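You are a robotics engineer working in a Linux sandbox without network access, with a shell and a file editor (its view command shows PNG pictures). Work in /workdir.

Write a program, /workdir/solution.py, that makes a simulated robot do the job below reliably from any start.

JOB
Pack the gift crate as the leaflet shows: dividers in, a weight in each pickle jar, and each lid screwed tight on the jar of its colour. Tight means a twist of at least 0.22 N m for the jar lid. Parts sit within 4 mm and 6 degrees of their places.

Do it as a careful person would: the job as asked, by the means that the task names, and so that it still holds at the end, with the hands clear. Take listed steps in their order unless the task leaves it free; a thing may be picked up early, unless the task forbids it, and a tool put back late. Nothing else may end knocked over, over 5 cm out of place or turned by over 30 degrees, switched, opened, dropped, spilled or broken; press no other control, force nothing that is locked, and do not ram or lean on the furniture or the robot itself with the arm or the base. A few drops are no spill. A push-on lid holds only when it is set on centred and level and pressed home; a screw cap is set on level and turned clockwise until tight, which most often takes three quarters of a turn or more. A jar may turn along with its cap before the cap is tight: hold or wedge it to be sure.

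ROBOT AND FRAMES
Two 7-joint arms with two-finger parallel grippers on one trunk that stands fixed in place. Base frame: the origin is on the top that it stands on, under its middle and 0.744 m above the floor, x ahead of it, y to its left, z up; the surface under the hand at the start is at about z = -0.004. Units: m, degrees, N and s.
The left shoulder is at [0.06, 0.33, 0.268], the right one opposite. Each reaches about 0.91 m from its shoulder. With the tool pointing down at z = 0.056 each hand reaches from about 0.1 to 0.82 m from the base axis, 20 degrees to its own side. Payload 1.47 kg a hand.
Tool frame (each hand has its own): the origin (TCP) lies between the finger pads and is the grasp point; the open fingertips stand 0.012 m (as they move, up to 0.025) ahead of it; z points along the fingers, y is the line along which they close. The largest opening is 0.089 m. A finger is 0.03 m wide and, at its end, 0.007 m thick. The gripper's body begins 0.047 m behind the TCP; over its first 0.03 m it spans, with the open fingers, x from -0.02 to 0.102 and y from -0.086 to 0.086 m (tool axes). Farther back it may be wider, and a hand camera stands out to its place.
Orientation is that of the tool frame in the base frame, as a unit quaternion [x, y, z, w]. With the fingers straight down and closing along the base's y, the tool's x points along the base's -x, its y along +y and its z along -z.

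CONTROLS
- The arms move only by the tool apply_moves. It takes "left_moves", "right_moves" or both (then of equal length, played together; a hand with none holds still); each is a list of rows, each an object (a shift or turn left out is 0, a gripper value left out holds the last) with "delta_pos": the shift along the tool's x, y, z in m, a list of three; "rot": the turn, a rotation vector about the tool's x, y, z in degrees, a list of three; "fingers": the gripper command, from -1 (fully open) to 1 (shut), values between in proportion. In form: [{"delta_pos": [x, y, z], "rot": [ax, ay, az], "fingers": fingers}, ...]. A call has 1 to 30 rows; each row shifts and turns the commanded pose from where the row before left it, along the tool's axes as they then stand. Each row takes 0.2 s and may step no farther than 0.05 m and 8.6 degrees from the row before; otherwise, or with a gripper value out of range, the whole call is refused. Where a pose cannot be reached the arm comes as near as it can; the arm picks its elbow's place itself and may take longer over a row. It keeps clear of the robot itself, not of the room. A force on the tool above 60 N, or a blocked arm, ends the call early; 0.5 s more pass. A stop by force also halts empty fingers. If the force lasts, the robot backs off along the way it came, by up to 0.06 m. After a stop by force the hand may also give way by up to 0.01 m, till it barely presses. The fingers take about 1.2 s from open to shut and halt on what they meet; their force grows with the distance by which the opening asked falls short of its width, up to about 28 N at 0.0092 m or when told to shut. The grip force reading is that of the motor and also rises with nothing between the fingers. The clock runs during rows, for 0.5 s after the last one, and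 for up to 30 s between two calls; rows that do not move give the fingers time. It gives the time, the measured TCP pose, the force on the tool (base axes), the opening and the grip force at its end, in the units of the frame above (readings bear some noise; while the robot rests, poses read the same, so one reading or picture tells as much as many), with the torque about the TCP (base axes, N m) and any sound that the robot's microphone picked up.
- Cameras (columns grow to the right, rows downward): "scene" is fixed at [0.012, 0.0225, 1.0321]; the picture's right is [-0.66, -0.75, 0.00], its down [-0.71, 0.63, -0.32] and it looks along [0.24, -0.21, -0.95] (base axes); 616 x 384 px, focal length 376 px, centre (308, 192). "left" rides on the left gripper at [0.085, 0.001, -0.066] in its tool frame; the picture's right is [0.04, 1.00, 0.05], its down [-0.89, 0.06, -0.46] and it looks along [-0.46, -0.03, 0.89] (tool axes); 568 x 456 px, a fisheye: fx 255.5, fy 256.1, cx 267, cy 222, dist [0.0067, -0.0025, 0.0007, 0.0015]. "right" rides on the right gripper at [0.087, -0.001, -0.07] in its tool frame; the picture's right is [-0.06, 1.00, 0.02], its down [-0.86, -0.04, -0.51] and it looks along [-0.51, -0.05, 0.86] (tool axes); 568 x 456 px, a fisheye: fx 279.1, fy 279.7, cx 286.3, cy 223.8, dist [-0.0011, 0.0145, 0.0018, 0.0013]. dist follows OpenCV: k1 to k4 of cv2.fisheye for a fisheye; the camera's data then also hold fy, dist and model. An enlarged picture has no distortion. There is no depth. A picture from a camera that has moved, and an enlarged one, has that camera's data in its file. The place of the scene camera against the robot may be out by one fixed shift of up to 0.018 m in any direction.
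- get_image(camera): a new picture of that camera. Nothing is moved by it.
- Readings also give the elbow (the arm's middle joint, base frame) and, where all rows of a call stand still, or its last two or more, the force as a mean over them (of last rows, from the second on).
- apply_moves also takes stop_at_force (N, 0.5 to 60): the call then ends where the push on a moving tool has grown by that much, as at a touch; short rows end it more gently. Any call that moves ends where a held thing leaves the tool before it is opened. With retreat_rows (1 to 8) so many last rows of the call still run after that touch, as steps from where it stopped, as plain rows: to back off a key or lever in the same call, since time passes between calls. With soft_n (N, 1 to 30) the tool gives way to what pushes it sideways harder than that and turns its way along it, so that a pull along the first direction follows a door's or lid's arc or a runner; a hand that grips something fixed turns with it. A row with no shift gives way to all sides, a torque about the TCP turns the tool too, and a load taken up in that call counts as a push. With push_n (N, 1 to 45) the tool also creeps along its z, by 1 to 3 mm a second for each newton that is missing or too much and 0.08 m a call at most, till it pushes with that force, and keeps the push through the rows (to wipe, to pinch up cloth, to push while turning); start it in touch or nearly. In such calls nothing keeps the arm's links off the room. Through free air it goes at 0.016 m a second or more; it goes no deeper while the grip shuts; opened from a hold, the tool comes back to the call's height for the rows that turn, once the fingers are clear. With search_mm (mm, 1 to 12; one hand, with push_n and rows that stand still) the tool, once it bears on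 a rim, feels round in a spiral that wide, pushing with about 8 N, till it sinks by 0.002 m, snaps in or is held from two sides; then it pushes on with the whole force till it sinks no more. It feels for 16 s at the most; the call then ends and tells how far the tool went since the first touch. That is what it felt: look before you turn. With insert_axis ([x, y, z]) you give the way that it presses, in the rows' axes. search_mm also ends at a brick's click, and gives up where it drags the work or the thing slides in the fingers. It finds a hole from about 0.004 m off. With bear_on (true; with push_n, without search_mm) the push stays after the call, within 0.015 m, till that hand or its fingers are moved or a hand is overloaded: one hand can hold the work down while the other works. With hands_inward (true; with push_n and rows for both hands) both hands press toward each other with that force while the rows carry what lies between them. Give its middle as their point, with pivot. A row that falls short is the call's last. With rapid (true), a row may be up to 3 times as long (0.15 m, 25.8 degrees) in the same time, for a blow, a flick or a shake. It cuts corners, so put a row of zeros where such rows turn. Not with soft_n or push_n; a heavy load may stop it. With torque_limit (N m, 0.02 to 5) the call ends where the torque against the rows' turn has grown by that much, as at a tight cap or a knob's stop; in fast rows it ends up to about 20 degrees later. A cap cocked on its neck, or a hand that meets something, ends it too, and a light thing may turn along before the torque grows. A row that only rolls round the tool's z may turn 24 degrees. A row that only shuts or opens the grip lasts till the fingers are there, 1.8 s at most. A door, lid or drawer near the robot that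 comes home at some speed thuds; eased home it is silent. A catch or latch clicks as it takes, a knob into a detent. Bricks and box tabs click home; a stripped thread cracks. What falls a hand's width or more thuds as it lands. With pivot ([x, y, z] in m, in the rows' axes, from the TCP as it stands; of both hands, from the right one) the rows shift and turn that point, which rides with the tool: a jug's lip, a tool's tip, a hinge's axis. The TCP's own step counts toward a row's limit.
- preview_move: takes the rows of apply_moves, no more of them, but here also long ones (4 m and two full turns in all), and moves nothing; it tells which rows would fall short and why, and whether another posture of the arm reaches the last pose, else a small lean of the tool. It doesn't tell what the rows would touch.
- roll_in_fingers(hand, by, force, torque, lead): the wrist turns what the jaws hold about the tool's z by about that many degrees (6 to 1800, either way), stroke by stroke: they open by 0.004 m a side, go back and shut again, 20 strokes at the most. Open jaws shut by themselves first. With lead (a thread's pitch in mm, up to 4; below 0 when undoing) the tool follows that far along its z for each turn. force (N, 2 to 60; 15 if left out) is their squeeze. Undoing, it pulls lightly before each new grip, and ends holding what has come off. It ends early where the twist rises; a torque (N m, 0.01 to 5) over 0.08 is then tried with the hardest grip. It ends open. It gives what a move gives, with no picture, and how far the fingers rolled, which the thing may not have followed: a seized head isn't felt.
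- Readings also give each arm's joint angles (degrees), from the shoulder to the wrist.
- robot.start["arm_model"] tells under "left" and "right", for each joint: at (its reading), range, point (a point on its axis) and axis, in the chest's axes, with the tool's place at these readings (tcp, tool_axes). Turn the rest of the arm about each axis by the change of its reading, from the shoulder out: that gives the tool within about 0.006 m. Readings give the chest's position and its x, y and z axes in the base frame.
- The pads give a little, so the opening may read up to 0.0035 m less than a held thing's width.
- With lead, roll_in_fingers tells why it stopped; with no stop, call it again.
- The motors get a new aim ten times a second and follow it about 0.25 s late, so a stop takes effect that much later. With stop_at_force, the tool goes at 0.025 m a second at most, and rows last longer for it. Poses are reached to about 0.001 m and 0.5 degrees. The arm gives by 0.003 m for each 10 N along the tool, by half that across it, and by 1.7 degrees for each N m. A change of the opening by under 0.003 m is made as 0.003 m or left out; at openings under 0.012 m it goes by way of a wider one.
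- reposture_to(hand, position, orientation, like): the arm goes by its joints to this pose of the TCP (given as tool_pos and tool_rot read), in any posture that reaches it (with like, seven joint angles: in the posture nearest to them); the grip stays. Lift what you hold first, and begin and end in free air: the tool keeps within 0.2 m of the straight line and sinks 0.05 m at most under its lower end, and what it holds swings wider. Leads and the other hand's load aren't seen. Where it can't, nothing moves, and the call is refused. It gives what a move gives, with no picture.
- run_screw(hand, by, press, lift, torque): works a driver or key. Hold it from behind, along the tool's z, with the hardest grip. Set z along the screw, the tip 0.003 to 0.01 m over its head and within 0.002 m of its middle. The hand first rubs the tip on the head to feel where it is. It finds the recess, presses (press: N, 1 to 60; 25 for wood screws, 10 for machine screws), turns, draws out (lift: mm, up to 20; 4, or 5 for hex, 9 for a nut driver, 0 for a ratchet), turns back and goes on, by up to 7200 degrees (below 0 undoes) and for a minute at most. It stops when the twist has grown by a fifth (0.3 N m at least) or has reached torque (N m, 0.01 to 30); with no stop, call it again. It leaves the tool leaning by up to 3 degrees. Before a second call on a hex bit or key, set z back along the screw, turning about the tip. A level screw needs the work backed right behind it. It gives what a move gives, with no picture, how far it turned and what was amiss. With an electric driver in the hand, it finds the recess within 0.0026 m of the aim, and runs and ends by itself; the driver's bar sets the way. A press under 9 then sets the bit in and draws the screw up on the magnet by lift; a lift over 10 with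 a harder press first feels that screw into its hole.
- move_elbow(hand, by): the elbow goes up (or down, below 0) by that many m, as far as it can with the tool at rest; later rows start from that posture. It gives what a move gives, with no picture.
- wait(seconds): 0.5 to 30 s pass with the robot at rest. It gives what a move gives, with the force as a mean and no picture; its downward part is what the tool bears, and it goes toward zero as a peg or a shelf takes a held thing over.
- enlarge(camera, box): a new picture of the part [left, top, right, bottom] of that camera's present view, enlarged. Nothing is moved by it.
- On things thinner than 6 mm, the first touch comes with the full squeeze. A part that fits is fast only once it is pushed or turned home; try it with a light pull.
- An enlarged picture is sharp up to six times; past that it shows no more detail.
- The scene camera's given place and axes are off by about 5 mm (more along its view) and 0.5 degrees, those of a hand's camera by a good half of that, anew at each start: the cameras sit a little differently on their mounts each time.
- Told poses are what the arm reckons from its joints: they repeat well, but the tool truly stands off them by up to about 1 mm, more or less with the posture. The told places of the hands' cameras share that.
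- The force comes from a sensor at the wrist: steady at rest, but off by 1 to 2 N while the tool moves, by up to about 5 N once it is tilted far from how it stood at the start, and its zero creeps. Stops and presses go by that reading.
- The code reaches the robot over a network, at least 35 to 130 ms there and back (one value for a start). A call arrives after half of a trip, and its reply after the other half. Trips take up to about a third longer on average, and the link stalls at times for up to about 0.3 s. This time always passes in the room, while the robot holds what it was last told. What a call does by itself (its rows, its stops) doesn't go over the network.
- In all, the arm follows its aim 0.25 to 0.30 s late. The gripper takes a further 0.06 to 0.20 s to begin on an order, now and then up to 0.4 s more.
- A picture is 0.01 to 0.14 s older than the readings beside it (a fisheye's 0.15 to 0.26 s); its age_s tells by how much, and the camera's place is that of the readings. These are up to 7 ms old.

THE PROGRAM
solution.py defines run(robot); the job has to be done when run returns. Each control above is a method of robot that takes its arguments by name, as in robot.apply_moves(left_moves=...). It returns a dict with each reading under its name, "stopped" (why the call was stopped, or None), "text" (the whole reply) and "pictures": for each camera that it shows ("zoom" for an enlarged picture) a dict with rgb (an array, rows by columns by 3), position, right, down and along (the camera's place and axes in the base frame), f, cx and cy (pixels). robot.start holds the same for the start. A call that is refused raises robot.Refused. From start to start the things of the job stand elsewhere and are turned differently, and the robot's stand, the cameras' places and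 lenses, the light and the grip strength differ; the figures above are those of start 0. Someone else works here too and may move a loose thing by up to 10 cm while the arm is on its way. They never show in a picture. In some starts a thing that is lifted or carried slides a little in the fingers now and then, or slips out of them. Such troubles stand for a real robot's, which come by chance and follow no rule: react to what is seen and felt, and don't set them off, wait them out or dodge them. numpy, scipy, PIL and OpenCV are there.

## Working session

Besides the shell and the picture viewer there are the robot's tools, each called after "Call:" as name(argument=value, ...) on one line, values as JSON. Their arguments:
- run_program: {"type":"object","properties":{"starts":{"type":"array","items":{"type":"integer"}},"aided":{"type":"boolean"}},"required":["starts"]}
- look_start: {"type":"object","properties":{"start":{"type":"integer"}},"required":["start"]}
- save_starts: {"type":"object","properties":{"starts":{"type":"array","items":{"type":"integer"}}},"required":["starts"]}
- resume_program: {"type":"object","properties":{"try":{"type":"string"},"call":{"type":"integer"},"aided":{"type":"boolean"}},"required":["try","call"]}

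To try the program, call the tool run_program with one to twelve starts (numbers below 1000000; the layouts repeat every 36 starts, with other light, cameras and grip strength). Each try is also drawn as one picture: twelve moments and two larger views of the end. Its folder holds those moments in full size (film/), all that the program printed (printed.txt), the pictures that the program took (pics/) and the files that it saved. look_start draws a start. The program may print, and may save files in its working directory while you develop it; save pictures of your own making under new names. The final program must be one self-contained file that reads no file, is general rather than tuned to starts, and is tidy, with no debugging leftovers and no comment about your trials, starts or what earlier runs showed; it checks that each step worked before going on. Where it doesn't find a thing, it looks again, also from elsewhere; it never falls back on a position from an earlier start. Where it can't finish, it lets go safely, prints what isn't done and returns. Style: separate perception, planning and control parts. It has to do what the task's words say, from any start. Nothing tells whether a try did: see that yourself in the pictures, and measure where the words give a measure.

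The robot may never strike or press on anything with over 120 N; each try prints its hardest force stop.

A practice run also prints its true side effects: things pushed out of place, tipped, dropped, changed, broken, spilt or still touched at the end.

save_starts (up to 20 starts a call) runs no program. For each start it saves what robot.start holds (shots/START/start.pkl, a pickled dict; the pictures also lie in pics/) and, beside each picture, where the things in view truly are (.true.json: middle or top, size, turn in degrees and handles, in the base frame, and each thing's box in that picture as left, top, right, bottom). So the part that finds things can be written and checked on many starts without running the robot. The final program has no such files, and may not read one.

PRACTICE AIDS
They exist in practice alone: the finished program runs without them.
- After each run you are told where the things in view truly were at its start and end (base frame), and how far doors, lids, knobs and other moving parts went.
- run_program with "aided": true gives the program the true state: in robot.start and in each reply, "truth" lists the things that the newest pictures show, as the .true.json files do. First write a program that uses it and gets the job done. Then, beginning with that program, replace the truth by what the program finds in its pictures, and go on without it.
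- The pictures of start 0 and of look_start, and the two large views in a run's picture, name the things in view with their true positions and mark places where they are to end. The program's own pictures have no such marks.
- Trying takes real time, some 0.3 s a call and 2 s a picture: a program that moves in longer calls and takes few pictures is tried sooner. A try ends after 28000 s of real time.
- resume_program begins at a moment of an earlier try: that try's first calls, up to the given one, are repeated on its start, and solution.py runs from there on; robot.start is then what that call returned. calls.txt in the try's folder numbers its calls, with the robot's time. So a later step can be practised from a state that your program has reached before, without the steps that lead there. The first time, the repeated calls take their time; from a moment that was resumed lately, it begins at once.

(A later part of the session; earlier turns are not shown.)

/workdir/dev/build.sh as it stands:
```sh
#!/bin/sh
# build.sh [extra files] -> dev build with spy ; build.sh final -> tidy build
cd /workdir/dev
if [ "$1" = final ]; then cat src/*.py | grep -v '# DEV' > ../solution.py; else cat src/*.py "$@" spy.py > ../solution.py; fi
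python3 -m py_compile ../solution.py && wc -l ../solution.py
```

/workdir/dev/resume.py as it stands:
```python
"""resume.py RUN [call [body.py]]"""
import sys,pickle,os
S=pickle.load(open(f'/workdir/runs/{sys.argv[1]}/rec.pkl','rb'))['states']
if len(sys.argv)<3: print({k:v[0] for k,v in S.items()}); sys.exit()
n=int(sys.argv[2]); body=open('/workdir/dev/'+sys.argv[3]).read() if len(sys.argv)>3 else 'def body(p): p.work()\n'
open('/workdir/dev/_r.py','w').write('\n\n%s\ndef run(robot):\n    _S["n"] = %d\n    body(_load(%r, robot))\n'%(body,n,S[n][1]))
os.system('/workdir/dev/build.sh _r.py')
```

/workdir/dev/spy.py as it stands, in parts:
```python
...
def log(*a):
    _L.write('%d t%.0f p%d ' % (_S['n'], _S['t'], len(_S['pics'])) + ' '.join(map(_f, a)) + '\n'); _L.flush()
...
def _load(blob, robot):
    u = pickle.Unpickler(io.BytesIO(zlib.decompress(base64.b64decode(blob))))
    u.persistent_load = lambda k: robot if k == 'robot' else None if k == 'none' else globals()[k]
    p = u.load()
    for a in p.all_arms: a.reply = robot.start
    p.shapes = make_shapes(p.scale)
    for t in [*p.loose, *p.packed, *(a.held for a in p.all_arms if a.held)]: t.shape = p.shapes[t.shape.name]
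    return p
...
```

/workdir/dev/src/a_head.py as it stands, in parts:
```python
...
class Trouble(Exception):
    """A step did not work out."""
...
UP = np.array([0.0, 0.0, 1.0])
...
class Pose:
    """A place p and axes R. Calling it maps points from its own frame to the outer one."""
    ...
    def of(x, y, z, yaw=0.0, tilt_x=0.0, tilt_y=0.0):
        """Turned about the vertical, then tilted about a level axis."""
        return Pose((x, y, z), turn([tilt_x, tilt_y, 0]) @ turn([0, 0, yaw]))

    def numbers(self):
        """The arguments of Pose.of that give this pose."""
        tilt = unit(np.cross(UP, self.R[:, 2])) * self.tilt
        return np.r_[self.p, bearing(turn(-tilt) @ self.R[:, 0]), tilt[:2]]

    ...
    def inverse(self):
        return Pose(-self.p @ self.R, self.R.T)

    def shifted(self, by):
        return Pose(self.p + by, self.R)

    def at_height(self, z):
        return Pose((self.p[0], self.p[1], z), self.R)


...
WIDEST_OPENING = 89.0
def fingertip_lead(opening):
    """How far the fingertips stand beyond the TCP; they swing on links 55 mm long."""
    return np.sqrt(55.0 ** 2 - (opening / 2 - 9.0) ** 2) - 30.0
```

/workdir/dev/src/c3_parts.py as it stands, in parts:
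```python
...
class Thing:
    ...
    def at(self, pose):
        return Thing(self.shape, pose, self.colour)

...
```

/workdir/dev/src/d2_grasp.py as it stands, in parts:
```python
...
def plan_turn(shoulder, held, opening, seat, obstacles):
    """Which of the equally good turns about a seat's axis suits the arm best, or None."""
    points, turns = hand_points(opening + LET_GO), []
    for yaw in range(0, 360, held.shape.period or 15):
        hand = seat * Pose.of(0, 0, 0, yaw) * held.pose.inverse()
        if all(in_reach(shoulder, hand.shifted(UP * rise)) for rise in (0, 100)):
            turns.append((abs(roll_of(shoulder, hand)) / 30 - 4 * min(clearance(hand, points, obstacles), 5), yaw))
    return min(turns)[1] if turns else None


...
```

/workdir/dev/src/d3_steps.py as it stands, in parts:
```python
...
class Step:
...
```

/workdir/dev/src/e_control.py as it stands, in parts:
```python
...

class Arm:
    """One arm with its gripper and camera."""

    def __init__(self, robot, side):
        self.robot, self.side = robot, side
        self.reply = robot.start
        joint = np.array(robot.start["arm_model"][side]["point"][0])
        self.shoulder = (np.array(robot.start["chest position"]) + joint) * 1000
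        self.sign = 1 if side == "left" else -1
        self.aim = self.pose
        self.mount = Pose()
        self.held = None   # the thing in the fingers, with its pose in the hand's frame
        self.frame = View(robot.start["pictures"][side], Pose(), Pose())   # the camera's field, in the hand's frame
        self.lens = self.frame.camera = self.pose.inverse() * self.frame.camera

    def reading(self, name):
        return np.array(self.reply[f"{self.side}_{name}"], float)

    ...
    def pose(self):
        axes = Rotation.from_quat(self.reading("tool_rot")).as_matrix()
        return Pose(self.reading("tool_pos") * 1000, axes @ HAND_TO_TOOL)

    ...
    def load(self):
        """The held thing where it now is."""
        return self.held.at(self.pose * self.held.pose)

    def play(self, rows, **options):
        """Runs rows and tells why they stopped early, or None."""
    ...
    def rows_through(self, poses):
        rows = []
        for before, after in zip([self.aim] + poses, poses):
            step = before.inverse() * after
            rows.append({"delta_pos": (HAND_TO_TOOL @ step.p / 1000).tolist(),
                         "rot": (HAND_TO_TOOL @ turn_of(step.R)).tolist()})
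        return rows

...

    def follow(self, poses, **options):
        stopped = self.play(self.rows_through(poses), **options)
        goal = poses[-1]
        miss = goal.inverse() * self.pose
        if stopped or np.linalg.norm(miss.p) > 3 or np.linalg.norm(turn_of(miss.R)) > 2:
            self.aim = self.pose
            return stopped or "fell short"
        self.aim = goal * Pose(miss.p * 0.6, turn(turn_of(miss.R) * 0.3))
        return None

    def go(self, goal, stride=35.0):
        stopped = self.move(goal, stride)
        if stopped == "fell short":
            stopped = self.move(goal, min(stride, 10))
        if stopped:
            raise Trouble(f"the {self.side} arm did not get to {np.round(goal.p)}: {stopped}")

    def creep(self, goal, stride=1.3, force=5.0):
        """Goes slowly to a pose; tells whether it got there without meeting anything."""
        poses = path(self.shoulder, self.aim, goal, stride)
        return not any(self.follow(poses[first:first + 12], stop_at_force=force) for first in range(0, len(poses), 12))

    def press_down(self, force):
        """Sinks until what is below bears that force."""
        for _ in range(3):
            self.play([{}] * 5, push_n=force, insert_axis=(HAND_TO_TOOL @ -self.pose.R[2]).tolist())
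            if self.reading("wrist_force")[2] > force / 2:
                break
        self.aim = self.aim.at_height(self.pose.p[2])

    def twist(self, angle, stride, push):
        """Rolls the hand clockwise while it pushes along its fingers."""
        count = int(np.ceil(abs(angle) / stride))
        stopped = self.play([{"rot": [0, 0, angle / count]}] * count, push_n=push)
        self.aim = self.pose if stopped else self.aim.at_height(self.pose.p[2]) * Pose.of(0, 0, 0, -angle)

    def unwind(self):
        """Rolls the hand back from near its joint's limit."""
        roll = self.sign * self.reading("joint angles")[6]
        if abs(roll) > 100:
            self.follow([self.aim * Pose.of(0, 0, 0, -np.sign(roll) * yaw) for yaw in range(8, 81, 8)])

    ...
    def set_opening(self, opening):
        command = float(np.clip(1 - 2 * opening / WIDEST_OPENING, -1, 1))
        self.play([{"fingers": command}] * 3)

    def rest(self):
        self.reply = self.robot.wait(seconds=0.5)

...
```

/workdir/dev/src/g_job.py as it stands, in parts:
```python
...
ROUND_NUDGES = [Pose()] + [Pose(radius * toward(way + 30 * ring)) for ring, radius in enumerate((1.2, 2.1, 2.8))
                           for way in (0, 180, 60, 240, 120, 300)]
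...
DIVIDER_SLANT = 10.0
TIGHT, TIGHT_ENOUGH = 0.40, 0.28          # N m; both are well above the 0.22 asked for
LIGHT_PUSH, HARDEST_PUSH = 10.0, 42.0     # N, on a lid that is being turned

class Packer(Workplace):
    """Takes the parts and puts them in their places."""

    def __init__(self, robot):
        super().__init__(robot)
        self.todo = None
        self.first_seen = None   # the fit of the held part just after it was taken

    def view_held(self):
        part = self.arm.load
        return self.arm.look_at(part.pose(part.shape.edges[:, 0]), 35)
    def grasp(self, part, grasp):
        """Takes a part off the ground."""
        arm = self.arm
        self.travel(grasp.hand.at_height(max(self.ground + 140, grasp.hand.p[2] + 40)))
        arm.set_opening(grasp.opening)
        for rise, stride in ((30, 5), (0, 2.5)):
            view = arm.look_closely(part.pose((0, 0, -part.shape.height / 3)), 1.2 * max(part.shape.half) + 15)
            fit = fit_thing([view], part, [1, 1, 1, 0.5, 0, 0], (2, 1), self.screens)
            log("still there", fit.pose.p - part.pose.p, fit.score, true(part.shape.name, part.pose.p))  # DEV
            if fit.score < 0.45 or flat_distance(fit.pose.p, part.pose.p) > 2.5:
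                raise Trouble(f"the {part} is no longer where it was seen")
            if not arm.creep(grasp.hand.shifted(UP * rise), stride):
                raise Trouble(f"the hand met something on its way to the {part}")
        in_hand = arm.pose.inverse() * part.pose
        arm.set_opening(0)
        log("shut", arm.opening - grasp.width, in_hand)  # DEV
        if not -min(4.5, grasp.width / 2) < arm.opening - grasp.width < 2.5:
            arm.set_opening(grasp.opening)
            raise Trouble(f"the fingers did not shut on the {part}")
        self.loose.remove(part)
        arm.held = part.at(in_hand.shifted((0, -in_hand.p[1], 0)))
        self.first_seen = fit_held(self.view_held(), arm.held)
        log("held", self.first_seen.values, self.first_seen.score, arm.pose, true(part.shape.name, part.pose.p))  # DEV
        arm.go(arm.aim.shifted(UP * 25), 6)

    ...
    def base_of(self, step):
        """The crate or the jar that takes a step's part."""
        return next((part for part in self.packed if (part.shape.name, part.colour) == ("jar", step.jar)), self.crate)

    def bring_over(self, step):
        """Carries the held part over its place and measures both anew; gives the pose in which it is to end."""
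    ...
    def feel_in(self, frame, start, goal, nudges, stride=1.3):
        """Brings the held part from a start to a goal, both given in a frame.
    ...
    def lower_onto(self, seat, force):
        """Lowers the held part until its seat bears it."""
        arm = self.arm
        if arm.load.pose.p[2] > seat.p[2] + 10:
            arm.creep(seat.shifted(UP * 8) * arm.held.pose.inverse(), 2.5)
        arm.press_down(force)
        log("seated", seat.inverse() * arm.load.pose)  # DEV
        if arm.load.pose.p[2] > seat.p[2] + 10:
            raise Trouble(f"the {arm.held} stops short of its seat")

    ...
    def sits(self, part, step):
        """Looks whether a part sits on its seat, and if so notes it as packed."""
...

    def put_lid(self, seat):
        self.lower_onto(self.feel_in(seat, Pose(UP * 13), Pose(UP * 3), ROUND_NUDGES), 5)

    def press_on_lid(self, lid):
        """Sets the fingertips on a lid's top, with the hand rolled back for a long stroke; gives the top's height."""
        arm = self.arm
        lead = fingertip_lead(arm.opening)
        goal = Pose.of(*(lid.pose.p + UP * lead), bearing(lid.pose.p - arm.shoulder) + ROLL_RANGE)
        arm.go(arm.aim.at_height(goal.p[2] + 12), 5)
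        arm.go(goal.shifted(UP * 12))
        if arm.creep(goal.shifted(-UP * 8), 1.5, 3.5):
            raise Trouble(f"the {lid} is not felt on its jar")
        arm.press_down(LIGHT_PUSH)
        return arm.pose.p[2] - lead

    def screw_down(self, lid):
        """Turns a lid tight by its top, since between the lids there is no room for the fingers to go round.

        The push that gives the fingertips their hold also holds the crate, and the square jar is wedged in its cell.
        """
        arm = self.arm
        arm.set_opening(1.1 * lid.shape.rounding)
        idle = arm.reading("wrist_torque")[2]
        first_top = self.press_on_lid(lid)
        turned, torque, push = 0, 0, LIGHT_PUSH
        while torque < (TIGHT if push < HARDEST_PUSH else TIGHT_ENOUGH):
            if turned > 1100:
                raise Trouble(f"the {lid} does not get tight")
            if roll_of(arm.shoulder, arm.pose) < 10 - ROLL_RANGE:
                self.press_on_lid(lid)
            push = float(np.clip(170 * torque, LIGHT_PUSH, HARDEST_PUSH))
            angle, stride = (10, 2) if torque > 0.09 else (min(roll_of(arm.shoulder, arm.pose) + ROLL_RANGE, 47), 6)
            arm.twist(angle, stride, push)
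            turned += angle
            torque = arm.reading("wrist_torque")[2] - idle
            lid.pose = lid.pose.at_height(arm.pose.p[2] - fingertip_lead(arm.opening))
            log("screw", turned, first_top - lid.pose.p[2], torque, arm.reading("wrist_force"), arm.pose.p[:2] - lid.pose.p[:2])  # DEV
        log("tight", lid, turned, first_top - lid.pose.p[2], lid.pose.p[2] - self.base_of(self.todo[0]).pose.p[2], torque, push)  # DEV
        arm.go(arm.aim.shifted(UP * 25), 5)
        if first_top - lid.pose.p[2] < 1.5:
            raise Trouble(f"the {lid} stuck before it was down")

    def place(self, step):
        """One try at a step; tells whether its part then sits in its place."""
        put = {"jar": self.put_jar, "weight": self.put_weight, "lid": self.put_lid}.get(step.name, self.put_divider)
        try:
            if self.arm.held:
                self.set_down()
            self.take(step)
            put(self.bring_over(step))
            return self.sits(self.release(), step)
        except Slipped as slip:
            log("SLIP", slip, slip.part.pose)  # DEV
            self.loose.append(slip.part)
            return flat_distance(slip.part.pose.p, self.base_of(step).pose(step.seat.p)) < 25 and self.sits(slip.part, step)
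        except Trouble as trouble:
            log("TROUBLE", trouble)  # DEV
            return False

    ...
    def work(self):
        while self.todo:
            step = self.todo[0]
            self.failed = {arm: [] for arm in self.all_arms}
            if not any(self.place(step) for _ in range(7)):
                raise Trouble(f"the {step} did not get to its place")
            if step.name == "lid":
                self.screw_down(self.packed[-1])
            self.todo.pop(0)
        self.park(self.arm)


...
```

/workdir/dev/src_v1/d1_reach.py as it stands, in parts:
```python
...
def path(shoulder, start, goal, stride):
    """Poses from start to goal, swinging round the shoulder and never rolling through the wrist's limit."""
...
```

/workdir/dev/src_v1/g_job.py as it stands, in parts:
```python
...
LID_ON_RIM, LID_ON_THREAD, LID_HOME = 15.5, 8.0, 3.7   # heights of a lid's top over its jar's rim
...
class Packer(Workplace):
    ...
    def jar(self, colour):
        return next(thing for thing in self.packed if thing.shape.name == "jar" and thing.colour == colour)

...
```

```bash
cd /workdir/dev
cat > ed.py <<'EOF'
def _p(f): return '/workdir/dev/src/'+f
def sub(f,a,b):
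    s=open(_p(f)).read(); assert s.count(a)>=1,(f,a); open(_p(f),'w').write(s.replace(a,b))
def cut(f,a,b,new):
    s=open(_p(f)).read(); i=s.index(a); j=s.index(b,i) if b else len(s); open(_p(f),'w').write(s[:i]+new+s[j:])
EOF
python3 - <<'EOF'
from ed import *
cut('e_control.py','    def twist(','    def unwind','''    def twist(self, angle, count, **options):
        """Rolls the hand clockwise in so many rows; tells why it stopped early, or None."""
        return self.follow([self.aim * Pose.of(0, 0, 0, -angle * (row + 1) / count) for row in range(count)], **options)

    def regrip(self, goal, opening):
        """Opens the fingers, goes to a pose nearby and shuts them again."""
        rows = self.rows_through(path(self.shoulder, self.aim, goal, 5))
        self.settle(goal, self.play([finger_row(opening), *rows, {}, {}, finger_row(0)]))

''')
cut('e_control.py','    def follow(','        miss = goal.inv','''    def follow(self, poses, **options):
        return self.settle(poses[-1], self.play(self.rows_through(poses), **options))

    def settle(self, goal, stopped):
        """Notes what the motors now aim at, after a move to a goal; tells why it was not reached, or None."""
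''')
cut('e_control.py','        command = float(','    def rest','''        self.play([finger_row(opening)] * 3)

''')
sub('e_control.py','class Arm:','''def finger_row(opening):
    return {"fingers": float(np.clip(1 - 2 * opening / WIDEST_OPENING, -1, 1))}


class Arm:''')
sub('d2_grasp.py','held.shape.period or 15','held.shape.period or 90')
sub('g_job.py','''        in_hand = arm.pose.inverse() * part.pose
''','''        x, _, z, yaw, *tilt = (arm.pose.inverse() * part.pose).numbers()
''')
sub('g_job.py','arm.opening - grasp.width, in_hand)','arm.opening - grasp.width, x, z)')
sub('g_job.py','part.at(in_hand.shifted((0, -in_hand.p[1], 0)))','part.at(Pose.of(x, 0, z, yaw if part.shape.period else 0, *tilt))')
cut('g_job.py','TIGHT, TIGHT_ENOUGH','\n\nclass Packer','''STROKE = 24.0             # the turn for which a finger stays in the gap between two lids
SNUG, TIGHT = 0.12, 0.36  # N m; the latter is well above the 0.22 asked for
''')
cut('g_job.py','    def put_lid(','    def place(','''    def put_lid(self, seat):
        self.lower_onto(self.feel_in(seat, Pose(UP * 13), Pose(UP * 3), ROUND_NUDGES), 5)

    def tighten(self, idle):
        """Turns the gripped lid on in small steps; tells whether it is tight.

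        The square jar wedges in its cell, and the push keeps the crate from turning along.
        """
        arm = self.arm
        for push in (12, 14, 14, 16, 18, 20, 22):
            arm.twist(2, 3, push_n=push)
            log("tighten", push, arm.reading("wrist_torque")[2] - idle, arm.reading("wrist_force"), arm.pose)  # DEV
            if arm.reading("wrist_torque")[2] - idle > TIGHT:
                return True
        return False

    def screw_down(self, lid, jar):
        """Turns a lid that lies between the fingers until it is tight."""
        arm = self.arm
        width = 2 * lid.shape.rounding
        middle = Pose.of(*lid.pose.p[:2], jar.pose.p[2] - 1.8 + fingertip_lead(width), arm.aim.yaw)
        opening = arm.opening + 3.6
        arm.set_opening(opening)
        idle = arm.reading("wrist_torque")[2]
        if not arm.creep(middle, force=3.5):
            middle = middle.at_height(arm.pose.p[2] + 0.5)
        for stroke in range(40):
            arm.regrip(middle * Pose.of(0, 0, 0, STROKE / 2), opening)
            if abs(arm.opening - width) > 3:
                raise Trouble(f"the fingers did not shut on the {lid}")
            stopped = arm.twist(STROKE, 8, push_n=4, torque_limit=SNUG)
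            log("screw", stroke, bool(stopped), arm.reading("wrist_torque")[2] - idle, arm.reading("wrist_force"), middle.inverse() * arm.pose, arm.opening - width)  # DEV
            if stopped or arm.reading("wrist_torque")[2] - idle > SNUG:
                arm.regrip(middle * Pose.of(0, 0, 0, STROKE / 4), opening)
                if self.tighten(idle):
                    log("tight", lid, stroke)  # DEV
                    arm.set_opening(opening)
                    arm.go(arm.aim.shifted(UP * 25), 5)
                    return
        raise Trouble(f"the {lid} does not get tight")

''')
sub('g_job.py','''            put(self.bring_over(step))
''','''            put(self.bring_over(step))
            if step.name == "lid":
                lid, self.arm.held = self.arm.load, None
                self.loose.append(lid)
                self.screw_down(lid, self.base_of(step))
                return self.sits(lid, Step("lid", step.colour, step.jar, Pose(UP * LID_HOME)))
''')
sub('g_job.py','''            if step.name == "lid":
                self.screw_down(self.packed[-1])
''','')
EOF
python3 resume.py 016_start7;python3 resume.py 016_start10
```

```text
{116: 'long divider', 164: 'short divider', 211: 'green jar', 255: 'yellow jar', 300: 'red jar', 351: 'purple jar', 395: 'weight for the green jar', 436: 'weight for the yellow jar', 476: 'weight for the red jar', 498: 'weight for the red jar', 548: 'weight for the purple jar', 591: 'green lid for the green jar'}
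{111: 'long divider', 158: 'short divider', 205: 'purple jar', 263: 'yellow jar', 309: 'red jar', 355: 'green jar', 401: 'weight for the purple jar', 421: 'weight for the purple jar', 471: 'weight for the yellow jar', 512: 'weight for the red jar', 555: 'weight for the green jar', 596: 'purple lid for the purple jar'}
```

```bash
cd /workdir/dev; python3 resume.py 016_start7 591
```

```text
1548 ../solution.py
```

Call:
resume_program(try="016_start7", call=591, aided=true)

```text
start 7: the program ran to its end; ended at 1221 s after 216 calls; force stops 0; side effects: none; picture: runs/017_start7/film.png
truly, at the start (base frame, m): long divider middle [0.517, -0.005, 0.03], turned 94.0 degrees; short divider middle [0.46, -0.008, 0.03], turned 89.0 degrees; lime pickle jar middle [0.308, -0.16, 0.048], turned 57.0 degrees; pickle weight middle [0.292, 0.082, 0.016], turned 114.0 degrees; mango pickle jar middle [0.496, -0.15, 0.048], turned 93.0 degrees; pickle weight middle [0.258, -0.245, 0.016], turned -107.0 degrees; chilli pickle jar middle [0.498, 0.103, 0.048], turned -14.0 degrees; pickle weight middle [0.329, 0.233, 0.016], turned -167.0 degrees; garlic pickle jar middle [0.259, 0.199, 0.048], turned -28.0 degrees; pickle weight middle [0.306, -0.296, 0.016], turned -150.0 degrees; jar lid middle [0.365, -0.373, 0.014], turned -16.0 degrees; jar lid middle [0.526, -0.321, 0.014], turned -88.0 degrees; jar lid middle [0.5, 0.285, 0.014], turned -20.0 degrees; jar lid middle [0.44, 0.383, 0.002], turned 173.0 degrees; gift crate middle [0.37, -0.014, 0.029], turned -86.0 degrees; pickle crate board middle [0.379, -0.014, 0.008], turned -86.0 degrees
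truly, at the end (base frame, m): long divider middle [0.389, -0.009, 0.036], turned 95.0 degrees; short divider middle [0.388, -0.009, 0.036], turned 4.0 degrees; lime pickle jar middle [0.415, 0.021, 0.088], turned 70.0 degrees; pickle weight middle [0.363, -0.038, 0.084], turned -32.0 degrees; mango pickle jar middle [0.362, -0.038, 0.054], turned 95.0 degrees; pickle weight middle [0.42, -0.035, 0.084], turned -87.0 degrees; chilli pickle jar middle [0.359, 0.015, 0.054], turned -86.0 degrees; garlic pickle jar middle [0.418, -0.035, 0.054], turned 4.0 degrees; pickle weight middle [0.36, 0.015, 0.084], turned -117.0 degrees; jar lid middle [0.389, 0.016, 0.117], turned 162.0 degrees; jar lid middle [0.536, -0.318, 0.014], turned -88.0 degrees; jar lid middle [0.506, 0.287, 0.014], turned -19.0 degrees; jar lid middle [0.44, 0.383, 0.002], turned 173.0 degrees; checked napkin middle [0.292, 0.579, 0.009], its own corners [[0.332, 0.636, -0.005], [0.375, 0.539, 0.022], [0.295, 0.423, -0.005], [0.18, 0.666, -0.004]], 39% lying open; striped towel middle [0.367, -0.55, 0.017], its own corners [[0.358, -0.494, -0.003], [0.27, -0.637, -0.002], [0.479, -0.621, -0.002], [0.327, -0.488, 0.044]], 24% lying open
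File "solution.py", line 1176, in find
    raise LookupError(f"no {colour} {name} was found")
LookupError: no green lid was found
```

```bash
cd /workdir; dev/lg 017_start7 "p[0-9]+ (caught|in |seated|slid|SLIP|TROUBLE|screw|tight|confirm|found)" 130 | head -50
```

```text
599 p2 found green lid [365.5 -373.2 21.5 0.00 0.00 0.00] TRUE jar [ 365. -373.] top 21 yaw -16.0 tilt 0
625 p8 in green lid [0.00 0.00 0.00 0.00 0.00 0.00] [-0.31 0.32 0.98 -0.20 0.11 -0.12]
626 p8 seated [0.37 0.34 0.18 -0.20 0.00 0.00]
630 p8 screw 0 False 0.04 [-1.90 -1.00 3.00] [0.81 -0.17 0.10 -11.5 -0.23 0.03] 0.28
632 p8 screw 1 False 0.04 [-1.60 -0.80 3.50] [-0.15 0.39 -2.20 -12.0 -0.11 0.02] 0.28
634 p8 screw 2 True -0.03 [-1.00 0.60 -0.90] [0.22 -0.03 -1.40 1.35 -0.11 0.23] 0.28
636 p8 tighten 12 0.04 [-5.80 -4.10 14.8] [398.9 17.7 112.6 8.26 0.25 -0.21]
637 p8 tighten 14 0.04 [-4.20 -3.60 13.6] [399.0 17.8 112.5 6.19 0.36 -0.21]
638 p8 tighten 14 0.05 [-3.90 -3.10 14.2] [399.1 17.9 112.5 4.24 0.36 -0.33]
639 p8 tighten 16 0.04 [-4.40 -4.30 16.0] [399.4 18.1 112.5 2.06 0.23 -0.22]
640 p8 tighten 18 0.05 [-5.20 -4.80 18.1] [399.6 18.5 112.2 -0.00 0.23 -0.34]
641 p8 tighten 20 0.04 [-6.40 -5.40 19.6] [400.0 18.8 112.2 -1.72 0.23 -0.23]
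642 p8 tighten 22 0.05 [-6.00 -6.10 22.9] [400.3 18.9 112.2 -3.67 0.22 -0.35]
644 p8 screw 3 True -0.04 [-2.50 0.00 0.30] [-1.57 0.19 -1.80 9.29 -0.82 0.31] 0.28
646 p8 tighten 12 0.02 [-6.10 -4.80 14.8] [399.1 18.7 112.3 8.02 0.37 -0.32]
647 p8 tighten 14 0.03 [-4.80 -3.10 13.7] [399.3 19.1 112.3 5.96 0.37 -0.44]
648 p8 tighten 14 0.04 [-4.20 -1.20 12.9] [399.3 19.2 112.0 4.01 0.47 -0.44]
649 p8 tighten 16 0.03 [-4.60 -2.10 15.1] [399.4 19.5 111.9 1.95 0.47 -0.45]
650 p8 tighten 18 0.02 [-6.50 -3.80 19.0] [399.7 20.0 112.0 0.34 0.46 -0.46]
651 p8 tighten 20 0.03 [-6.70 -2.70 20.2] [399.9 20.3 111.9 -1.72 0.34 -0.58]
652 p8 tighten 22 0.03 [-5.50 -2.00 21.1] [400.0 20.5 111.8 -3.67 0.44 -0.70]
654 p8 screw 4 True -0.03 [-0.60 -0.50 0.60] [-0.51 -0.48 -1.90 9.97 -0.91 -0.16] -0.12
656 p8 tighten 12 0.01 [-4.70 -3.20 13.4] [399.3 19.1 112.2 8.26 0.15 -0.45]
657 p8 tighten 14 0.02 [-4.10 -1.20 13.1] [399.4 19.6 112.1 6.07 0.25 -0.45]
658 p8 tighten 14 0.02 [-4.00 -1.40 13.2] [399.4 20.2 112.4 4.13 0.25 -0.45]
659 p8 tighten 16 0.03 [-5.10 -1.40 16.0] [399.6 20.6 112.3 2.06 0.24 -0.57]
660 p8 tighten 18 0.02 [-6.00 -1.60 17.7] [399.6 21.1 112.1 0.23 0.23 -0.80]
661 p8 tighten 20 0.01 [-4.80 -2.30 19.4] [399.8 21.6 111.9 -1.72 0.33 -0.92]
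662 p8 tighten 22 0.02 [-6.00 -1.60 22.2] [400.1 21.7 111.6 -3.55 0.54 -1.05]
664 p8 screw 5 True 0.11 [-1.30 4.30 2.20] [-1.18 0.06 -14.0 -12.1 0.05 0.34] -0.92
666 p8 tighten 12 -0.01 [-4.30 -2.20 12.5] [398.8 14.4 109.6 7.45 0.01 -0.11]
667 p8 tighten 14 0.00 [-5.30 -2.40 14.3] [398.7 15.1 109.7 5.73 0.01 -0.23]
668 p8 tighten 14 0.02 [-4.60 -1.00 13.2] [398.8 15.8 109.5 3.67 0.13 -0.34]
669 p8 tighten 16 0.00 [-6.80 -1.20 17.0] [399.3 16.4 109.4 1.83 0.23 -0.34]
670 p8 tighten 18 -0.01 [-7.40 -2.00 18.3] [399.2 17.2 109.4 -0.11 -0.00 -0.46]
671 p8 tighten 20 0.01 [-5.90 -0.80 20.6] [399.3 17.6 109.3 -1.95 0.22 -0.58]
672 p8 tighten 22 0.03 [-6.60 0.10 22.0] [399.6 18.4 108.8 -4.13 0.32 -0.70]
674 p8 screw 6 True -0.01 [-0.20 1.40 -0.90] [-1.98 0.12 -14.1 -10.5 0.04 0.34] -2.12
676 p8 tighten 12 -0.06 [-3.00 -4.10 11.2] [399.4 17.1 112.9 7.80 -0.08 -0.46]
677 p8 tighten 14 -0.05 [-4.30 -4.80 13.9] [399.4 17.8 112.5 5.62 -0.21 -0.47]
678 p8 tighten 14 -0.02 [-4.20 -2.90 13.2] [399.4 18.3 112.4 4.01 -0.21 -0.70]
679 p8 tighten 16 -0.05 [-5.20 -3.00 14.9] [399.7 19.1 112.3 1.95 0.13 -0.69]
680 p8 tighten 18 -0.04 [-4.80 -3.40 17.3] [399.6 19.9 112.3 -0.00 0.11 -1.03]
681 p8 tighten 20 -0.03 [-6.10 -2.90 20.5] [399.6 20.4 112.2 -1.83 0.21 -1.15]
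682 p8 tighten 22 -0.02 [-6.90 -1.90 21.6] [399.9 21.1 112.0 -3.67 0.43 -1.05]
683 p8 TROUBLE the fingers did not shut on the green lid
685 p8 TROUBLE the right arm did not get to [332. -47. 151.]: row 7: the held thing left the tool; the commanded pose is now the m
```

```bash
cd /workdir; dev/lg 017_start7 ">" 170 626 636;  dev/lg 017_start7 ">" 170 642 646; dev/lg 017_start7 ">" 170 662 666
```

```text
626 p8   > r 5 {'push_n': 5, } [398.0 17.2 117.8] F [-1.90 -2.30 6.80] M [-0.22 0.18 -0.01] w 45.60  
627 p8   > r 3  [397.9 17.1 117.8] F [0.30 0.50 -0.70] M [-0.09 0.05 0.00] w 49.10  
628 p8   > r 2 {sf: 3.5} [397.4 17.1 111.9] F [0.00 0.30 -0.40] M [-0.07 0.01 0.00] w 49.10  
629 p8   > r 6  [398.8 16.9 112.8] F [0.00 0.50 -0.70] M [-0.11 0.02 0.00] w 45.60  
630 p8   > r 8 {'push_n': 4, 'torque_limit': 0.12} [399.1 17.1 112.5] F [-1.90 -1.00 3.00] M [-0.14 0.03 0.04] w 45.60  
631 p8   > r 10  [397.8 17.4 110.5] F [0.00 0.20 -1.10] M [-0.07 0.00 0.00] w 45.60  
632 p8   > r 8 {'push_n': 4, 'torque_limit': 0.12} [398.1 17.6 110.2] F [-1.60 -0.80 3.50] M [-0.16 0.06 0.04] w 45.60  
633 p8   > r 10  [398.7 17.1 111.0] F [-2.00 -1.20 3.70] M [-0.09 -0.04 -0.03] w 45.60  
634 p8   > r 8 {'push_n': 4, 'torque_limit': 0.12} [398.5 17.2 111.0] F [-1.00 0.60 -0.90] M [-0.14 -0.01 -0.03] w 45.60 row 5: the torque grew by the amount asked 
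635 p8   > r 5  [398.3 16.9 112.6] F [0.20 0.40 -0.70] M [-0.08 0.04 0.00] w 45.60  
636 p8   > r 3 {'push_n': 12} [398.9 17.7 112.6] F [-5.80 -4.10 14.8] M [-0.21 0.17 0.04] w 45.60  
642 p8   > r 3 {'push_n': 22} [400.3 18.9 112.2] F [-6.00 -6.10 22.9] M [-0.38 0.08 0.05] w 45.60  
643 p8   > r 9  [396.5 18.1 110.4] F [-7.10 -1.50 18.3] M [-0.90 -0.09 -0.30] w 45.60  
644 p8   > r 8 {'push_n': 4, 'torque_limit': 0.12} [396.7 17.3 110.6] F [-2.50 0.00 0.30] M [-0.27 -0.06 -0.04] w 45.60 row 3: the torque grew by the amount asked 
645 p8   > r 5  [398.6 17.2 112.5] F [0.00 0.50 -0.90] M [-0.11 0.03 0.01] w 45.20  
646 p8   > r 3 {'push_n': 12} [399.1 18.7 112.3] F [-6.10 -4.80 14.8] M [-0.26 0.14 0.02] w 45.20  
662 p8   > r 3 {'push_n': 22} [400.1 21.7 111.6] F [-6.00 -1.60 22.2] M [-0.29 -0.10 0.02] w 45.60  
663 p8   > r 9  [397.1 12.9 99.0] F [-0.60 -1.30 0.40] M [-0.20 0.04 -0.01] w 44.40  
664 p8   > r 8 {'push_n': 4, 'torque_limit': 0.12} [397.1 17.2 98.4] F [-1.30 4.30 2.20] M [0.00 -0.10 0.11] w 44.40  
665 p8   > r 9  [398.6 13.5 109.8] F [-1.00 0.70 1.20] M [-0.20 0.02 -0.01] w 45.20  
666 p8   > r 3 {'push_n': 12} [398.8 14.4 109.6] F [-4.30 -2.20 12.5] M [-0.22 -0.08 -0.01] w 45.20  
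```

```bash
cd /workdir/dev
python3 - <<'EOF'
from ed import *
cut('e_control.py','    def press_down(','    def unwind','''    def strain(self, poses, **options):
        """Aims at poses that something keeps the hand from; tells why it stopped early, or None."""
        stopped = self.play(self.rows_through(poses), **options)
        self.aim = self.pose if stopped else poses[-1]
        return stopped

    def press_down(self, force):
        """Sinks until what is below bears about that force, then eases off."""
        for _ in range(10):
            missing = force - self.reading("wrist_force")[2]
            if missing < force / 4:
                break
            self.strain([self.aim.shifted(-UP * np.clip(GIVE[2] * missing, 1, 2.5))] * 2)
        self.ease_off()

    def ease_off(self):
        self.strain([self.aim.at_height(self.pose.p[2])])

    def twist(self, hand, yaws, push, **options):
        """Turns the hand from a pose through some yaws while it pushes straight down on what it grips.

        The arm flexes sideways under a push, so the force that is felt corrects the way in which it aims.
        """
        stopped = self.strain([hand.shifted(self.flex * push) * Pose.of(0, 0, 0, yaw) for yaw in yaws], **options)
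        if not stopped:
            self.flex = np.clip(self.flex + 0.7 * GIVE * (self.reading("wrist_force") / push - UP), -1.5 * GIVE, 1.5 * GIVE)
        return stopped

    def regrip(self, goal, opening):
        """Eases off, opens the fingers, turns the hand to a pose and shuts them again."""
        eased = Pose(goal.p, self.pose.R)
        first, *rows = self.rows_through([eased] + path(self.shoulder, eased, goal, 5))
        self.settle(goal, self.play([first, {}, finger_row(opening), *rows, {}, finger_row(0)]))

''')
sub('e_control.py','def finger_row','GIVE = np.array([0.2, 0.2, 0.3])   # of an arm, in mm for each newton\n\n\ndef finger_row')
sub('e_control.py','''        self.mount = Pose()
''','''        self.mount = Pose()
        self.flex = -GIVE * UP   # how far to aim beyond the hand for each newton of a push straight down
''')
sub('g_job.py','''        if arm.load.pose.p[2] > seat.p[2] + 10:
            arm.creep(seat.shifted(UP * 8) * arm.held.pose.inverse(), 2.5)
''','''        hand = seat * arm.held.pose.inverse()
        if arm.aim.p[2] < hand.p[2] + 12 or arm.creep(hand.shifted(UP * 10), 2.5):
            arm.creep(hand.shifted(-UP * 8), force=4)
''')
sub('g_job.py','SNUG, TIGHT = 0.12, 0.36','SNUG, TIGHT = 0.25, 0.36')
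cut('g_job.py','    def tighten(','    def place(','''    def tighten(self, hand, idle):
        """Turns the gripped lid on in small steps; tells whether it is tight.

        The square jar wedges in its cell, and the push keeps the crate from turning along.
        """
        arm = self.arm
        for yaw, push in zip(range(6, -10, -2), (12, 14, 14, 14, 16, 18, 20, 22)):
            arm.twist(hand, (yaw + 1, yaw, yaw), push)
            torque = arm.reading("wrist_torque")[2] - idle
            log("tighten", push, torque, arm.reading("wrist_force"), hand.inverse() * arm.pose)  # DEV
            if torque > TIGHT or (yaw <= 0 and torque < SNUG / 3):
                break
        return torque > TIGHT

    def screw_down(self, lid, jar):
        """Turns a lid that lies between the fingers until it is tight."""
        arm = self.arm
        width = arm.opening
        hand = Pose.of(*lid.pose.p[:2], jar.pose.p[2] - 1.8 + fingertip_lead(width), arm.aim.yaw)
        arm.set_opening(width + 3.6)
        idle = arm.reading("wrist_torque")[2]
        if not arm.creep(hand, force=3.5):
            hand = hand.at_height(arm.pose.p[2] + 0.5)
        try:
            for stroke in range(40):
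                arm.regrip(hand * Pose.of(0, 0, 0, STROKE[0]), width + 3.6)
                if abs(arm.opening - width) > 2:
                    raise Trouble(f"the fingers did not shut on the {lid}")
                stopped = arm.twist(hand, STROKE, 8, torque_limit=SNUG)
                log("screw", stroke, bool(stopped), arm.reading("wrist_torque")[2] - idle, arm.reading("wrist_force"), hand.inverse() * arm.pose, arm.opening - width)  # DEV
                if stopped or arm.reading("wrist_torque")[2] - idle > SNUG / 2:
                    arm.regrip(hand * Pose.of(0, 0, 0, 8), width + 3.6)
                    if self.tighten(hand, idle):
                        log("tight", lid, stroke, arm.flex)  # DEV
                        return
            raise Trouble(f"the {lid} does not get tight")
        finally:
            arm.strain([Pose(hand.p, arm.pose.R)])
            arm.set_opening(width + 3.6)
            arm.go(arm.aim.shifted(UP * 25), 5)

''')
cut('g_job.py','STROKE = 24','SNUG, T','STROKE = range(12, -13, -3)   # the turns of the hand at which a finger stays in the gap between two lids\n')
s=open('spy.py').read().replace("a.reply = robot.start","a.reply = robot.start; a.__dict__.setdefault('flex', -GIVE * UP)")
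open('spy.py','w').write(s)
EOF
python3 resume.py 016_start7 591
```

```text
1573 ../solution.py
```

Call:
resume_program(try="016_start7", call=591, aided=true)

```text
start 7: the program ran to its end; ended at 1603 s after 367 calls; force stops 0; side effects: none; picture: runs/018_start7/film.png
truly, at the start (base frame, m): long divider middle [0.517, -0.005, 0.03], turned 94.0 degrees; short divider middle [0.46, -0.008, 0.03], turned 89.0 degrees; lime pickle jar middle [0.308, -0.16, 0.048], turned 57.0 degrees; pickle weight middle [0.292, 0.082, 0.016], turned 114.0 degrees; mango pickle jar middle [0.496, -0.15, 0.048], turned 93.0 degrees; pickle weight middle [0.258, -0.245, 0.016], turned -107.0 degrees; chilli pickle jar middle [0.498, 0.103, 0.048], turned -14.0 degrees; pickle weight middle [0.329, 0.233, 0.016], turned -167.0 degrees; garlic pickle jar middle [0.259, 0.199, 0.048], turned -28.0 degrees; pickle weight middle [0.306, -0.296, 0.016], turned -150.0 degrees; jar lid middle [0.365, -0.373, 0.014], turned -16.0 degrees; jar lid middle [0.526, -0.321, 0.014], turned -88.0 degrees; jar lid middle [0.5, 0.285, 0.014], turned -20.0 degrees; jar lid middle [0.44, 0.383, 0.002], turned 173.0 degrees; gift crate middle [0.37, -0.014, 0.029], turned -86.0 degrees; pickle crate board middle [0.379, -0.014, 0.008], turned -86.0 degrees
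truly, at the end (base frame, m): long divider middle [0.366, -0.006, 0.036], turned 70.0 degrees; short divider middle [0.366, -0.006, 0.036], turned -20.0 degrees; lime pickle jar middle [0.402, 0.011, 0.054], turned 69.0 degrees; pickle weight middle [0.331, -0.024, 0.084], turned -59.0 degrees; mango pickle jar middle [0.331, -0.023, 0.054], turned 68.0 degrees; pickle weight middle [0.381, -0.042, 0.084], turned -114.0 degrees; chilli pickle jar middle [0.35, 0.029, 0.054], turned -113.0 degrees; pickle weight middle [0.403, 0.011, 0.084], turned 141.0 degrees; garlic pickle jar middle [0.382, -0.041, 0.054], turned -25.0 degrees; pickle weight middle [0.349, 0.028, 0.084], turned -144.0 degrees; jar lid middle [0.402, 0.011, 0.092], turned 40.0 degrees; jar lid middle [0.331, -0.023, 0.092], turned 41.0 degrees; jar lid middle [0.35, 0.029, 0.092], turned -56.0 degrees; jar lid middle [0.382, -0.041, 0.092], turned 117.0 degrees; checked napkin middle [0.292, 0.579, 0.009], its own corners [[0.332, 0.636, -0.005], [0.375, 0.539, 0.022], [0.295, 0.423, -0.005], [0.18, 0.666, -0.004]], 39% lying open; striped towel middle [0.367, -0.55, 0.017], its own corners [[0.358, -0.494, -0.003], [0.27, -0.637, -0.002], [0.479, -0.621, -0.002], [0.327, -0.488, 0.044]], 24% lying open
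```

```bash
cd /workdir; dev/lg 018_start7 "p[0-9]+ (caught|seated|slid|SLIP|TROUBLE|screw [0-9]+ True|screw 5|tight|confirm)" 110 | head -60; dev/lg 018_start7 "crate \[" 50
```

```text
622 p8 slid green lid [0.14 -0.00 5.12] [398.1 16.4 186.0 3.90 0.35 -0.22] TRUE jar [398.  16.] top 176 yaw 3.
630 p8 seated [-0.12 -0.39 -0.20 -0.13 -0.11 -0.01]
644 p8 screw 5 False 0.04 [-0.10 -0.10 4.00] [0.05 0.40 -0.33 -11.9 0.11 -0.02] -0.40
650 p8 screw 8 True 0.00 [0.70 1.10 -0.30] [0.42 -0.03 0.17 -1.95 -0.01 -0.23] 0.00
652 p8 tighten 12 0.04 [0.10 -0.90 9.00] [0.65 0.36 0.07 6.31 -0.11 -0.23]
653 p8 tighten 14 0.04 [1.40 0.40 8.20] [0.54 0.27 -0.03 4.25 0.00 -0.23]
654 p8 tighten 14 0.04 [1.40 -0.90 8.60] [0.45 0.37 -0.03 2.06 -0.00 -0.23]
655 p8 tighten 14 0.03 [1.90 0.10 8.90] [0.25 0.39 -0.03 -0.11 -0.02 -0.57]
663 p8 tighten 12 0.17 [-1.00 -0.40 8.70] [-0.07 0.21 0.07 6.43 -0.22 -0.23]
664 p8 tighten 14 0.19 [-1.00 -0.60 8.60] [-0.07 0.21 0.07 4.24 -0.23 -0.12]
665 p8 tighten 14 0.22 [-0.60 -0.50 8.90] [-0.07 0.21 -0.03 2.18 -0.23 -0.23]
666 p8 tighten 14 0.24 [-0.70 -0.70 8.70] [0.03 0.20 -0.03 0.46 -0.23 -0.11]
667 p8 tighten 16 0.25 [0.90 -0.70 9.80] [-0.07 0.11 -0.03 -1.61 -0.13 -0.22]
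668 p8 tighten 18 0.28 [0.10 -1.80 12.0] [-0.07 0.21 -0.13 -3.55 -0.24 -0.21]
669 p8 tighten 20 0.29 [-0.10 -0.60 13.1] [-0.07 0.11 -0.13 -5.62 -0.13 -0.22]
670 p8 tighten 22 0.30 [1.20 -0.10 14.2] [-0.18 0.01 -0.13 -7.34 -0.04 -0.46]
674 p8 tighten 12 0.51 [2.50 0.50 6.40] [-0.03 -0.70 -0.43 6.77 0.12 -0.23]
674 p8 tight green lid 12 [-0.16 -0.08 -0.45]
696 p14 confirm green lid [-0.69 -0.84 1.41 0.00 -1.33 -0.28] [0.89 0.93] TRUE jar [397.  16.] top 99 yaw 42.0
732 p22 seated [0.74 -0.07 -0.73 -0.08 -0.07 -0.09]
746 p22 screw 5 False 0.03 [-1.00 -0.50 6.90] [0.04 0.53 0.00 -11.7 -0.24 -0.09] 0.00
760 p22 tighten 12 0.15 [0.10 -2.40 8.70] [0.05 0.12 -0.20 6.27 0.07 0.09]
761 p22 tighten 14 0.17 [1.50 -0.90 9.70] [0.02 0.22 -0.20 4.24 0.05 -0.32]
762 p22 tighten 14 0.20 [1.80 -1.30 9.50] [-0.03 0.41 -0.20 2.20 -0.02 -0.41]
763 p22 tighten 14 0.20 [-0.60 -1.70 10.7] [0.09 0.34 -0.30 0.64 -0.03 -0.41]
764 p22 tighten 16 0.24 [0.90 0.10 10.8] [0.16 0.46 -0.30 -1.31 0.04 -0.32]
765 p22 tighten 18 0.24 [0.30 -1.50 12.6] [0.02 0.63 -0.30 -3.12 0.03 -0.32]
766 p22 tighten 20 0.28 [-0.30 0.30 14.7] [-0.10 0.70 -0.40 -5.41 -0.20 -0.58]
767 p22 tighten 22 0.27 [0.90 -0.20 16.6] [-0.13 0.80 -0.50 -7.38 -0.20 -0.74]
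769 p22 screw 12 True 0.00 [-0.40 0.90 0.10] [-0.34 0.43 -0.60 6.51 -0.06 -0.09] 0.00
771 p22 tighten 12 0.23 [-1.00 0.10 10.3] [0.80 0.42 0.70 6.51 -0.22 -0.12]
772 p22 tighten 14 0.65 [-0.50 -1.00 11.9] [0.85 0.22 0.50 5.30 -0.17 -0.44]
772 p22 tight yellow lid 12 [-0.18 -0.15 -0.45]
782 p24 confirm yellow lid [0.18 1.15 1.40 0.00 1.41 0.34] [0.99 0.93] TRUE jar [332. -22.] top 99 yaw 40.0 ti
819 p32 seated [0.15 0.00 -0.57 0.02 -0.03 -0.06]
833 p32 screw 5 False 0.02 [-1.00 0.60 8.80] [0.16 0.17 -0.25 -12.0 0.09 -0.08] 0.00
847 p32 tighten 12 0.14 [-0.70 1.40 16.5] [0.16 0.80 0.05 6.37 -0.04 0.16]
848 p32 tighten 14 0.15 [2.10 -1.70 11.7] [0.00 0.64 0.05 4.33 0.16 0.03]
849 p32 tighten 14 0.17 [-0.80 1.20 16.3] [0.03 0.86 0.05 2.45 -0.06 -0.09]
850 p32 tighten 14 0.20 [1.90 -1.70 11.6] [0.00 0.64 0.05 0.41 0.12 -0.23]
851 p32 tighten 16 0.22 [-2.50 1.50 20.0] [0.10 0.99 -0.05 -1.65 -0.16 -0.02]
852 p32 tighten 18 0.23 [-2.40 1.00 19.7] [0.06 1.08 -0.05 -3.62 -0.07 -0.09]
853 p32 tighten 20 0.25 [1.40 -1.40 16.8] [-0.06 0.83 -0.15 -5.37 0.11 -0.23]
854 p32 tighten 22 0.23 [-0.70 1.40 21.6] [0.10 0.99 -0.25 -7.28 0.25 -0.06]
856 p32 screw 12 True -0.01 [-0.70 -0.60 1.80] [-0.06 -0.12 -0.15 9.47 -0.16 -0.04] 0.00
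858 p32 tighten 12 0.12 [-1.20 0.10 10.6] [-0.38 0.51 -0.05 6.12 0.16 0.03]
859 p32 tighten 14 0.37 [-3.40 0.30 13.6] [-0.09 0.61 -0.25 4.58 0.00 -0.41]
859 p32 tight red lid 12 [-0.11 0.13 -0.40]
869 p34 confirm red lid [0.86 0.02 -0.09 0.00 0.65 0.74] [0.76 0.84] TRUE jar [348.  29.] top 99 yaw -57.0 til
905 p42 seated [-0.26 -0.32 -0.45 -0.11 -0.24 -0.24]
919 p42 screw 5 False 0.03 [1.30 -1.30 5.60] [-0.34 0.53 -0.47 -12.1 -0.21 -0.36] 0.40
933 p42 tighten 12 0.16 [-0.70 0.40 10.1] [-0.46 0.27 -0.37 6.25 0.05 -0.22]
934 p42 tighten 14 0.18 [-1.20 0.30 12.2] [-0.46 0.27 -0.37 4.52 -0.06 -0.25]
935 p42 tighten 14 0.19 [-1.30 0.90 12.3] [-0.37 0.30 -0.47 2.67 -0.07 -0.25]
936 p42 tighten 14 0.22 [-1.60 0.30 12.1] [-0.27 0.34 -0.47 0.70 0.00 0.00]
937 p42 tighten 16 0.22 [-0.10 0.80 13.5] [-0.37 0.30 -0.47 -1.28 0.02 -0.11]
938 p42 tighten 18 0.25 [-0.70 -0.30 15.1] [-0.47 0.59 -0.57 -3.62 -0.31 -0.27]
939 p42 tighten 20 0.29 [-0.60 0.00 15.2] [-0.43 0.49 -0.57 -5.48 -0.20 -0.25]
940 p42 tighten 22 0.29 [0.00 0.40 17.1] [-0.40 0.40 -0.57 -7.37 -0.20 -0.25]
942 p42 screw 12 True 0.01 [-0.20 -0.60 1.30] [-0.66 0.52 -0.37 10.3 0.00 0.00] 0.40
620 p7 crate [371.8 -13.2 50.5 4.03] [0.98 0.98] T
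684 p10 crate [360.8 -3.28 50.8 -12.1] [0.34 0.45]
696 p14 crate [364.2 -3.78 50.7 -14.6] [0.86 0.87]
723 p21 crate [364.2 -3.50 50.4 -14.5] [0.87 0.95]
782 p24 crate [365.5 -4.70 50.2 -18.6] [0.95 0.91]
811 p31 crate [365.2 -5.10 49.7 -18.7] [0.87 0.93]
869 p34 crate [364.3 -5.32 50.0 -19.3] [0.95 0.86]
896 p41 crate [364.8 -5.27 51.3 -19.1] [0.83 0.91]
956 p44 crate [365.8 -6.17 51.4 -20.2] [0.90 0.92]
```

```bash
cd /workdir/dev; ./lg 018_start7 ">" 150 671 673
python3 - <<'EOF'
from ed import *
sub('e_control.py','-1.5 * GIVE, 1.5 * GIVE','-2 * GIVE, 2 * GIVE')
cut('g_job.py','SNUG, TIGHT =','\n\nclass Packer','''RUNNING, FIRM, TIGHT = 0.075, 0.28, 0.36   # twists in N m; 0.22 is asked for
''')
cut('g_job.py','    def tighten(','    def place(','''    def turn_tight(self, hand, width):
        """Turns a lid in short strokes while it runs freely, and in small steps once its seal bites.

        The square jar wedges in its cell, and the push keeps the crate from turning along.
        """
        arm = self.arm
        idle, free, twists = arm.reading("wrist_torque")[2], True, [0]
        for stroke in range(40):
            arm.regrip(hand * Pose.of(0, 0, 0, STROKE[0]), width + 3.6)
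            if abs(arm.opening - width) > 2:
                raise Trouble("the fingers did not shut on the lid")
            if free:
                free = not arm.twist(hand, STROKE, 8, torque_limit=0.25) and arm.reading("wrist_torque")[2] - idle < RUNNING
                log("screw", stroke, free, arm.reading("wrist_torque")[2] - idle, arm.reading("wrist_force"), hand.inverse() * arm.pose)  # DEV
                continue
            for yaw in range(10, -11, -2):
                arm.twist(hand, (yaw + 1, yaw, yaw), 10 + 30 * twists[-1])
                twists.append(arm.reading("wrist_torque")[2] - idle)
                if twists[-1] > TIGHT or min(twists[-5:]) > FIRM:
                    log("tight", stroke, (100 * np.array(twists)).round().astype(int).tolist(), arm.reading("wrist_force"))  # DEV
                    return
                if yaw <= 4 and twists[-1] < RUNNING:
                    free = True
                    break
            if min(twists[-35:]) > 2 * RUNNING:
                break
        raise Trouble("the lid does not get tight")

    def screw_down(self, lid, jar):
        """Turns a lid that lies between the fingers until it is tight, and draws the fingers off."""
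        arm = self.arm
        width = arm.opening
        hand = Pose.of(*lid.pose.p[:2], jar.pose.p[2] - 1.8 + fingertip_lead(width), arm.aim.yaw)
        arm.set_opening(width + 3.6)
        if not arm.creep(hand, force=3.5):
            hand = hand.at_height(arm.pose.p[2] + 0.5)
        try:
            self.turn_tight(hand, width)
        finally:
            arm.strain([Pose(hand.p, arm.pose.R)])
            arm.set_opening(width + 3.6)
            arm.go(arm.aim.shifted(UP * 25), 5)

''')
EOF
./build.sh
```

```text
671 p8   > r 10  [398.1 16.2 116.6] F [-0.30 2.90 -0.50] M [0.00 0.02 0.04] w 45.60  
672 p8   > r 9 {'torque_limit': 0.25} [398.1 16.0 116.1] F [-0.90 0.40 5.70] M [0.03 -0.08 0.47] w 45.60  
673 p8   > r 10  [398.6 16.2 115.6] F [-0.50 0.40 -0.80] M [-0.07 -0.07 0.00] w 45.60  
1568 ../solution.py
```

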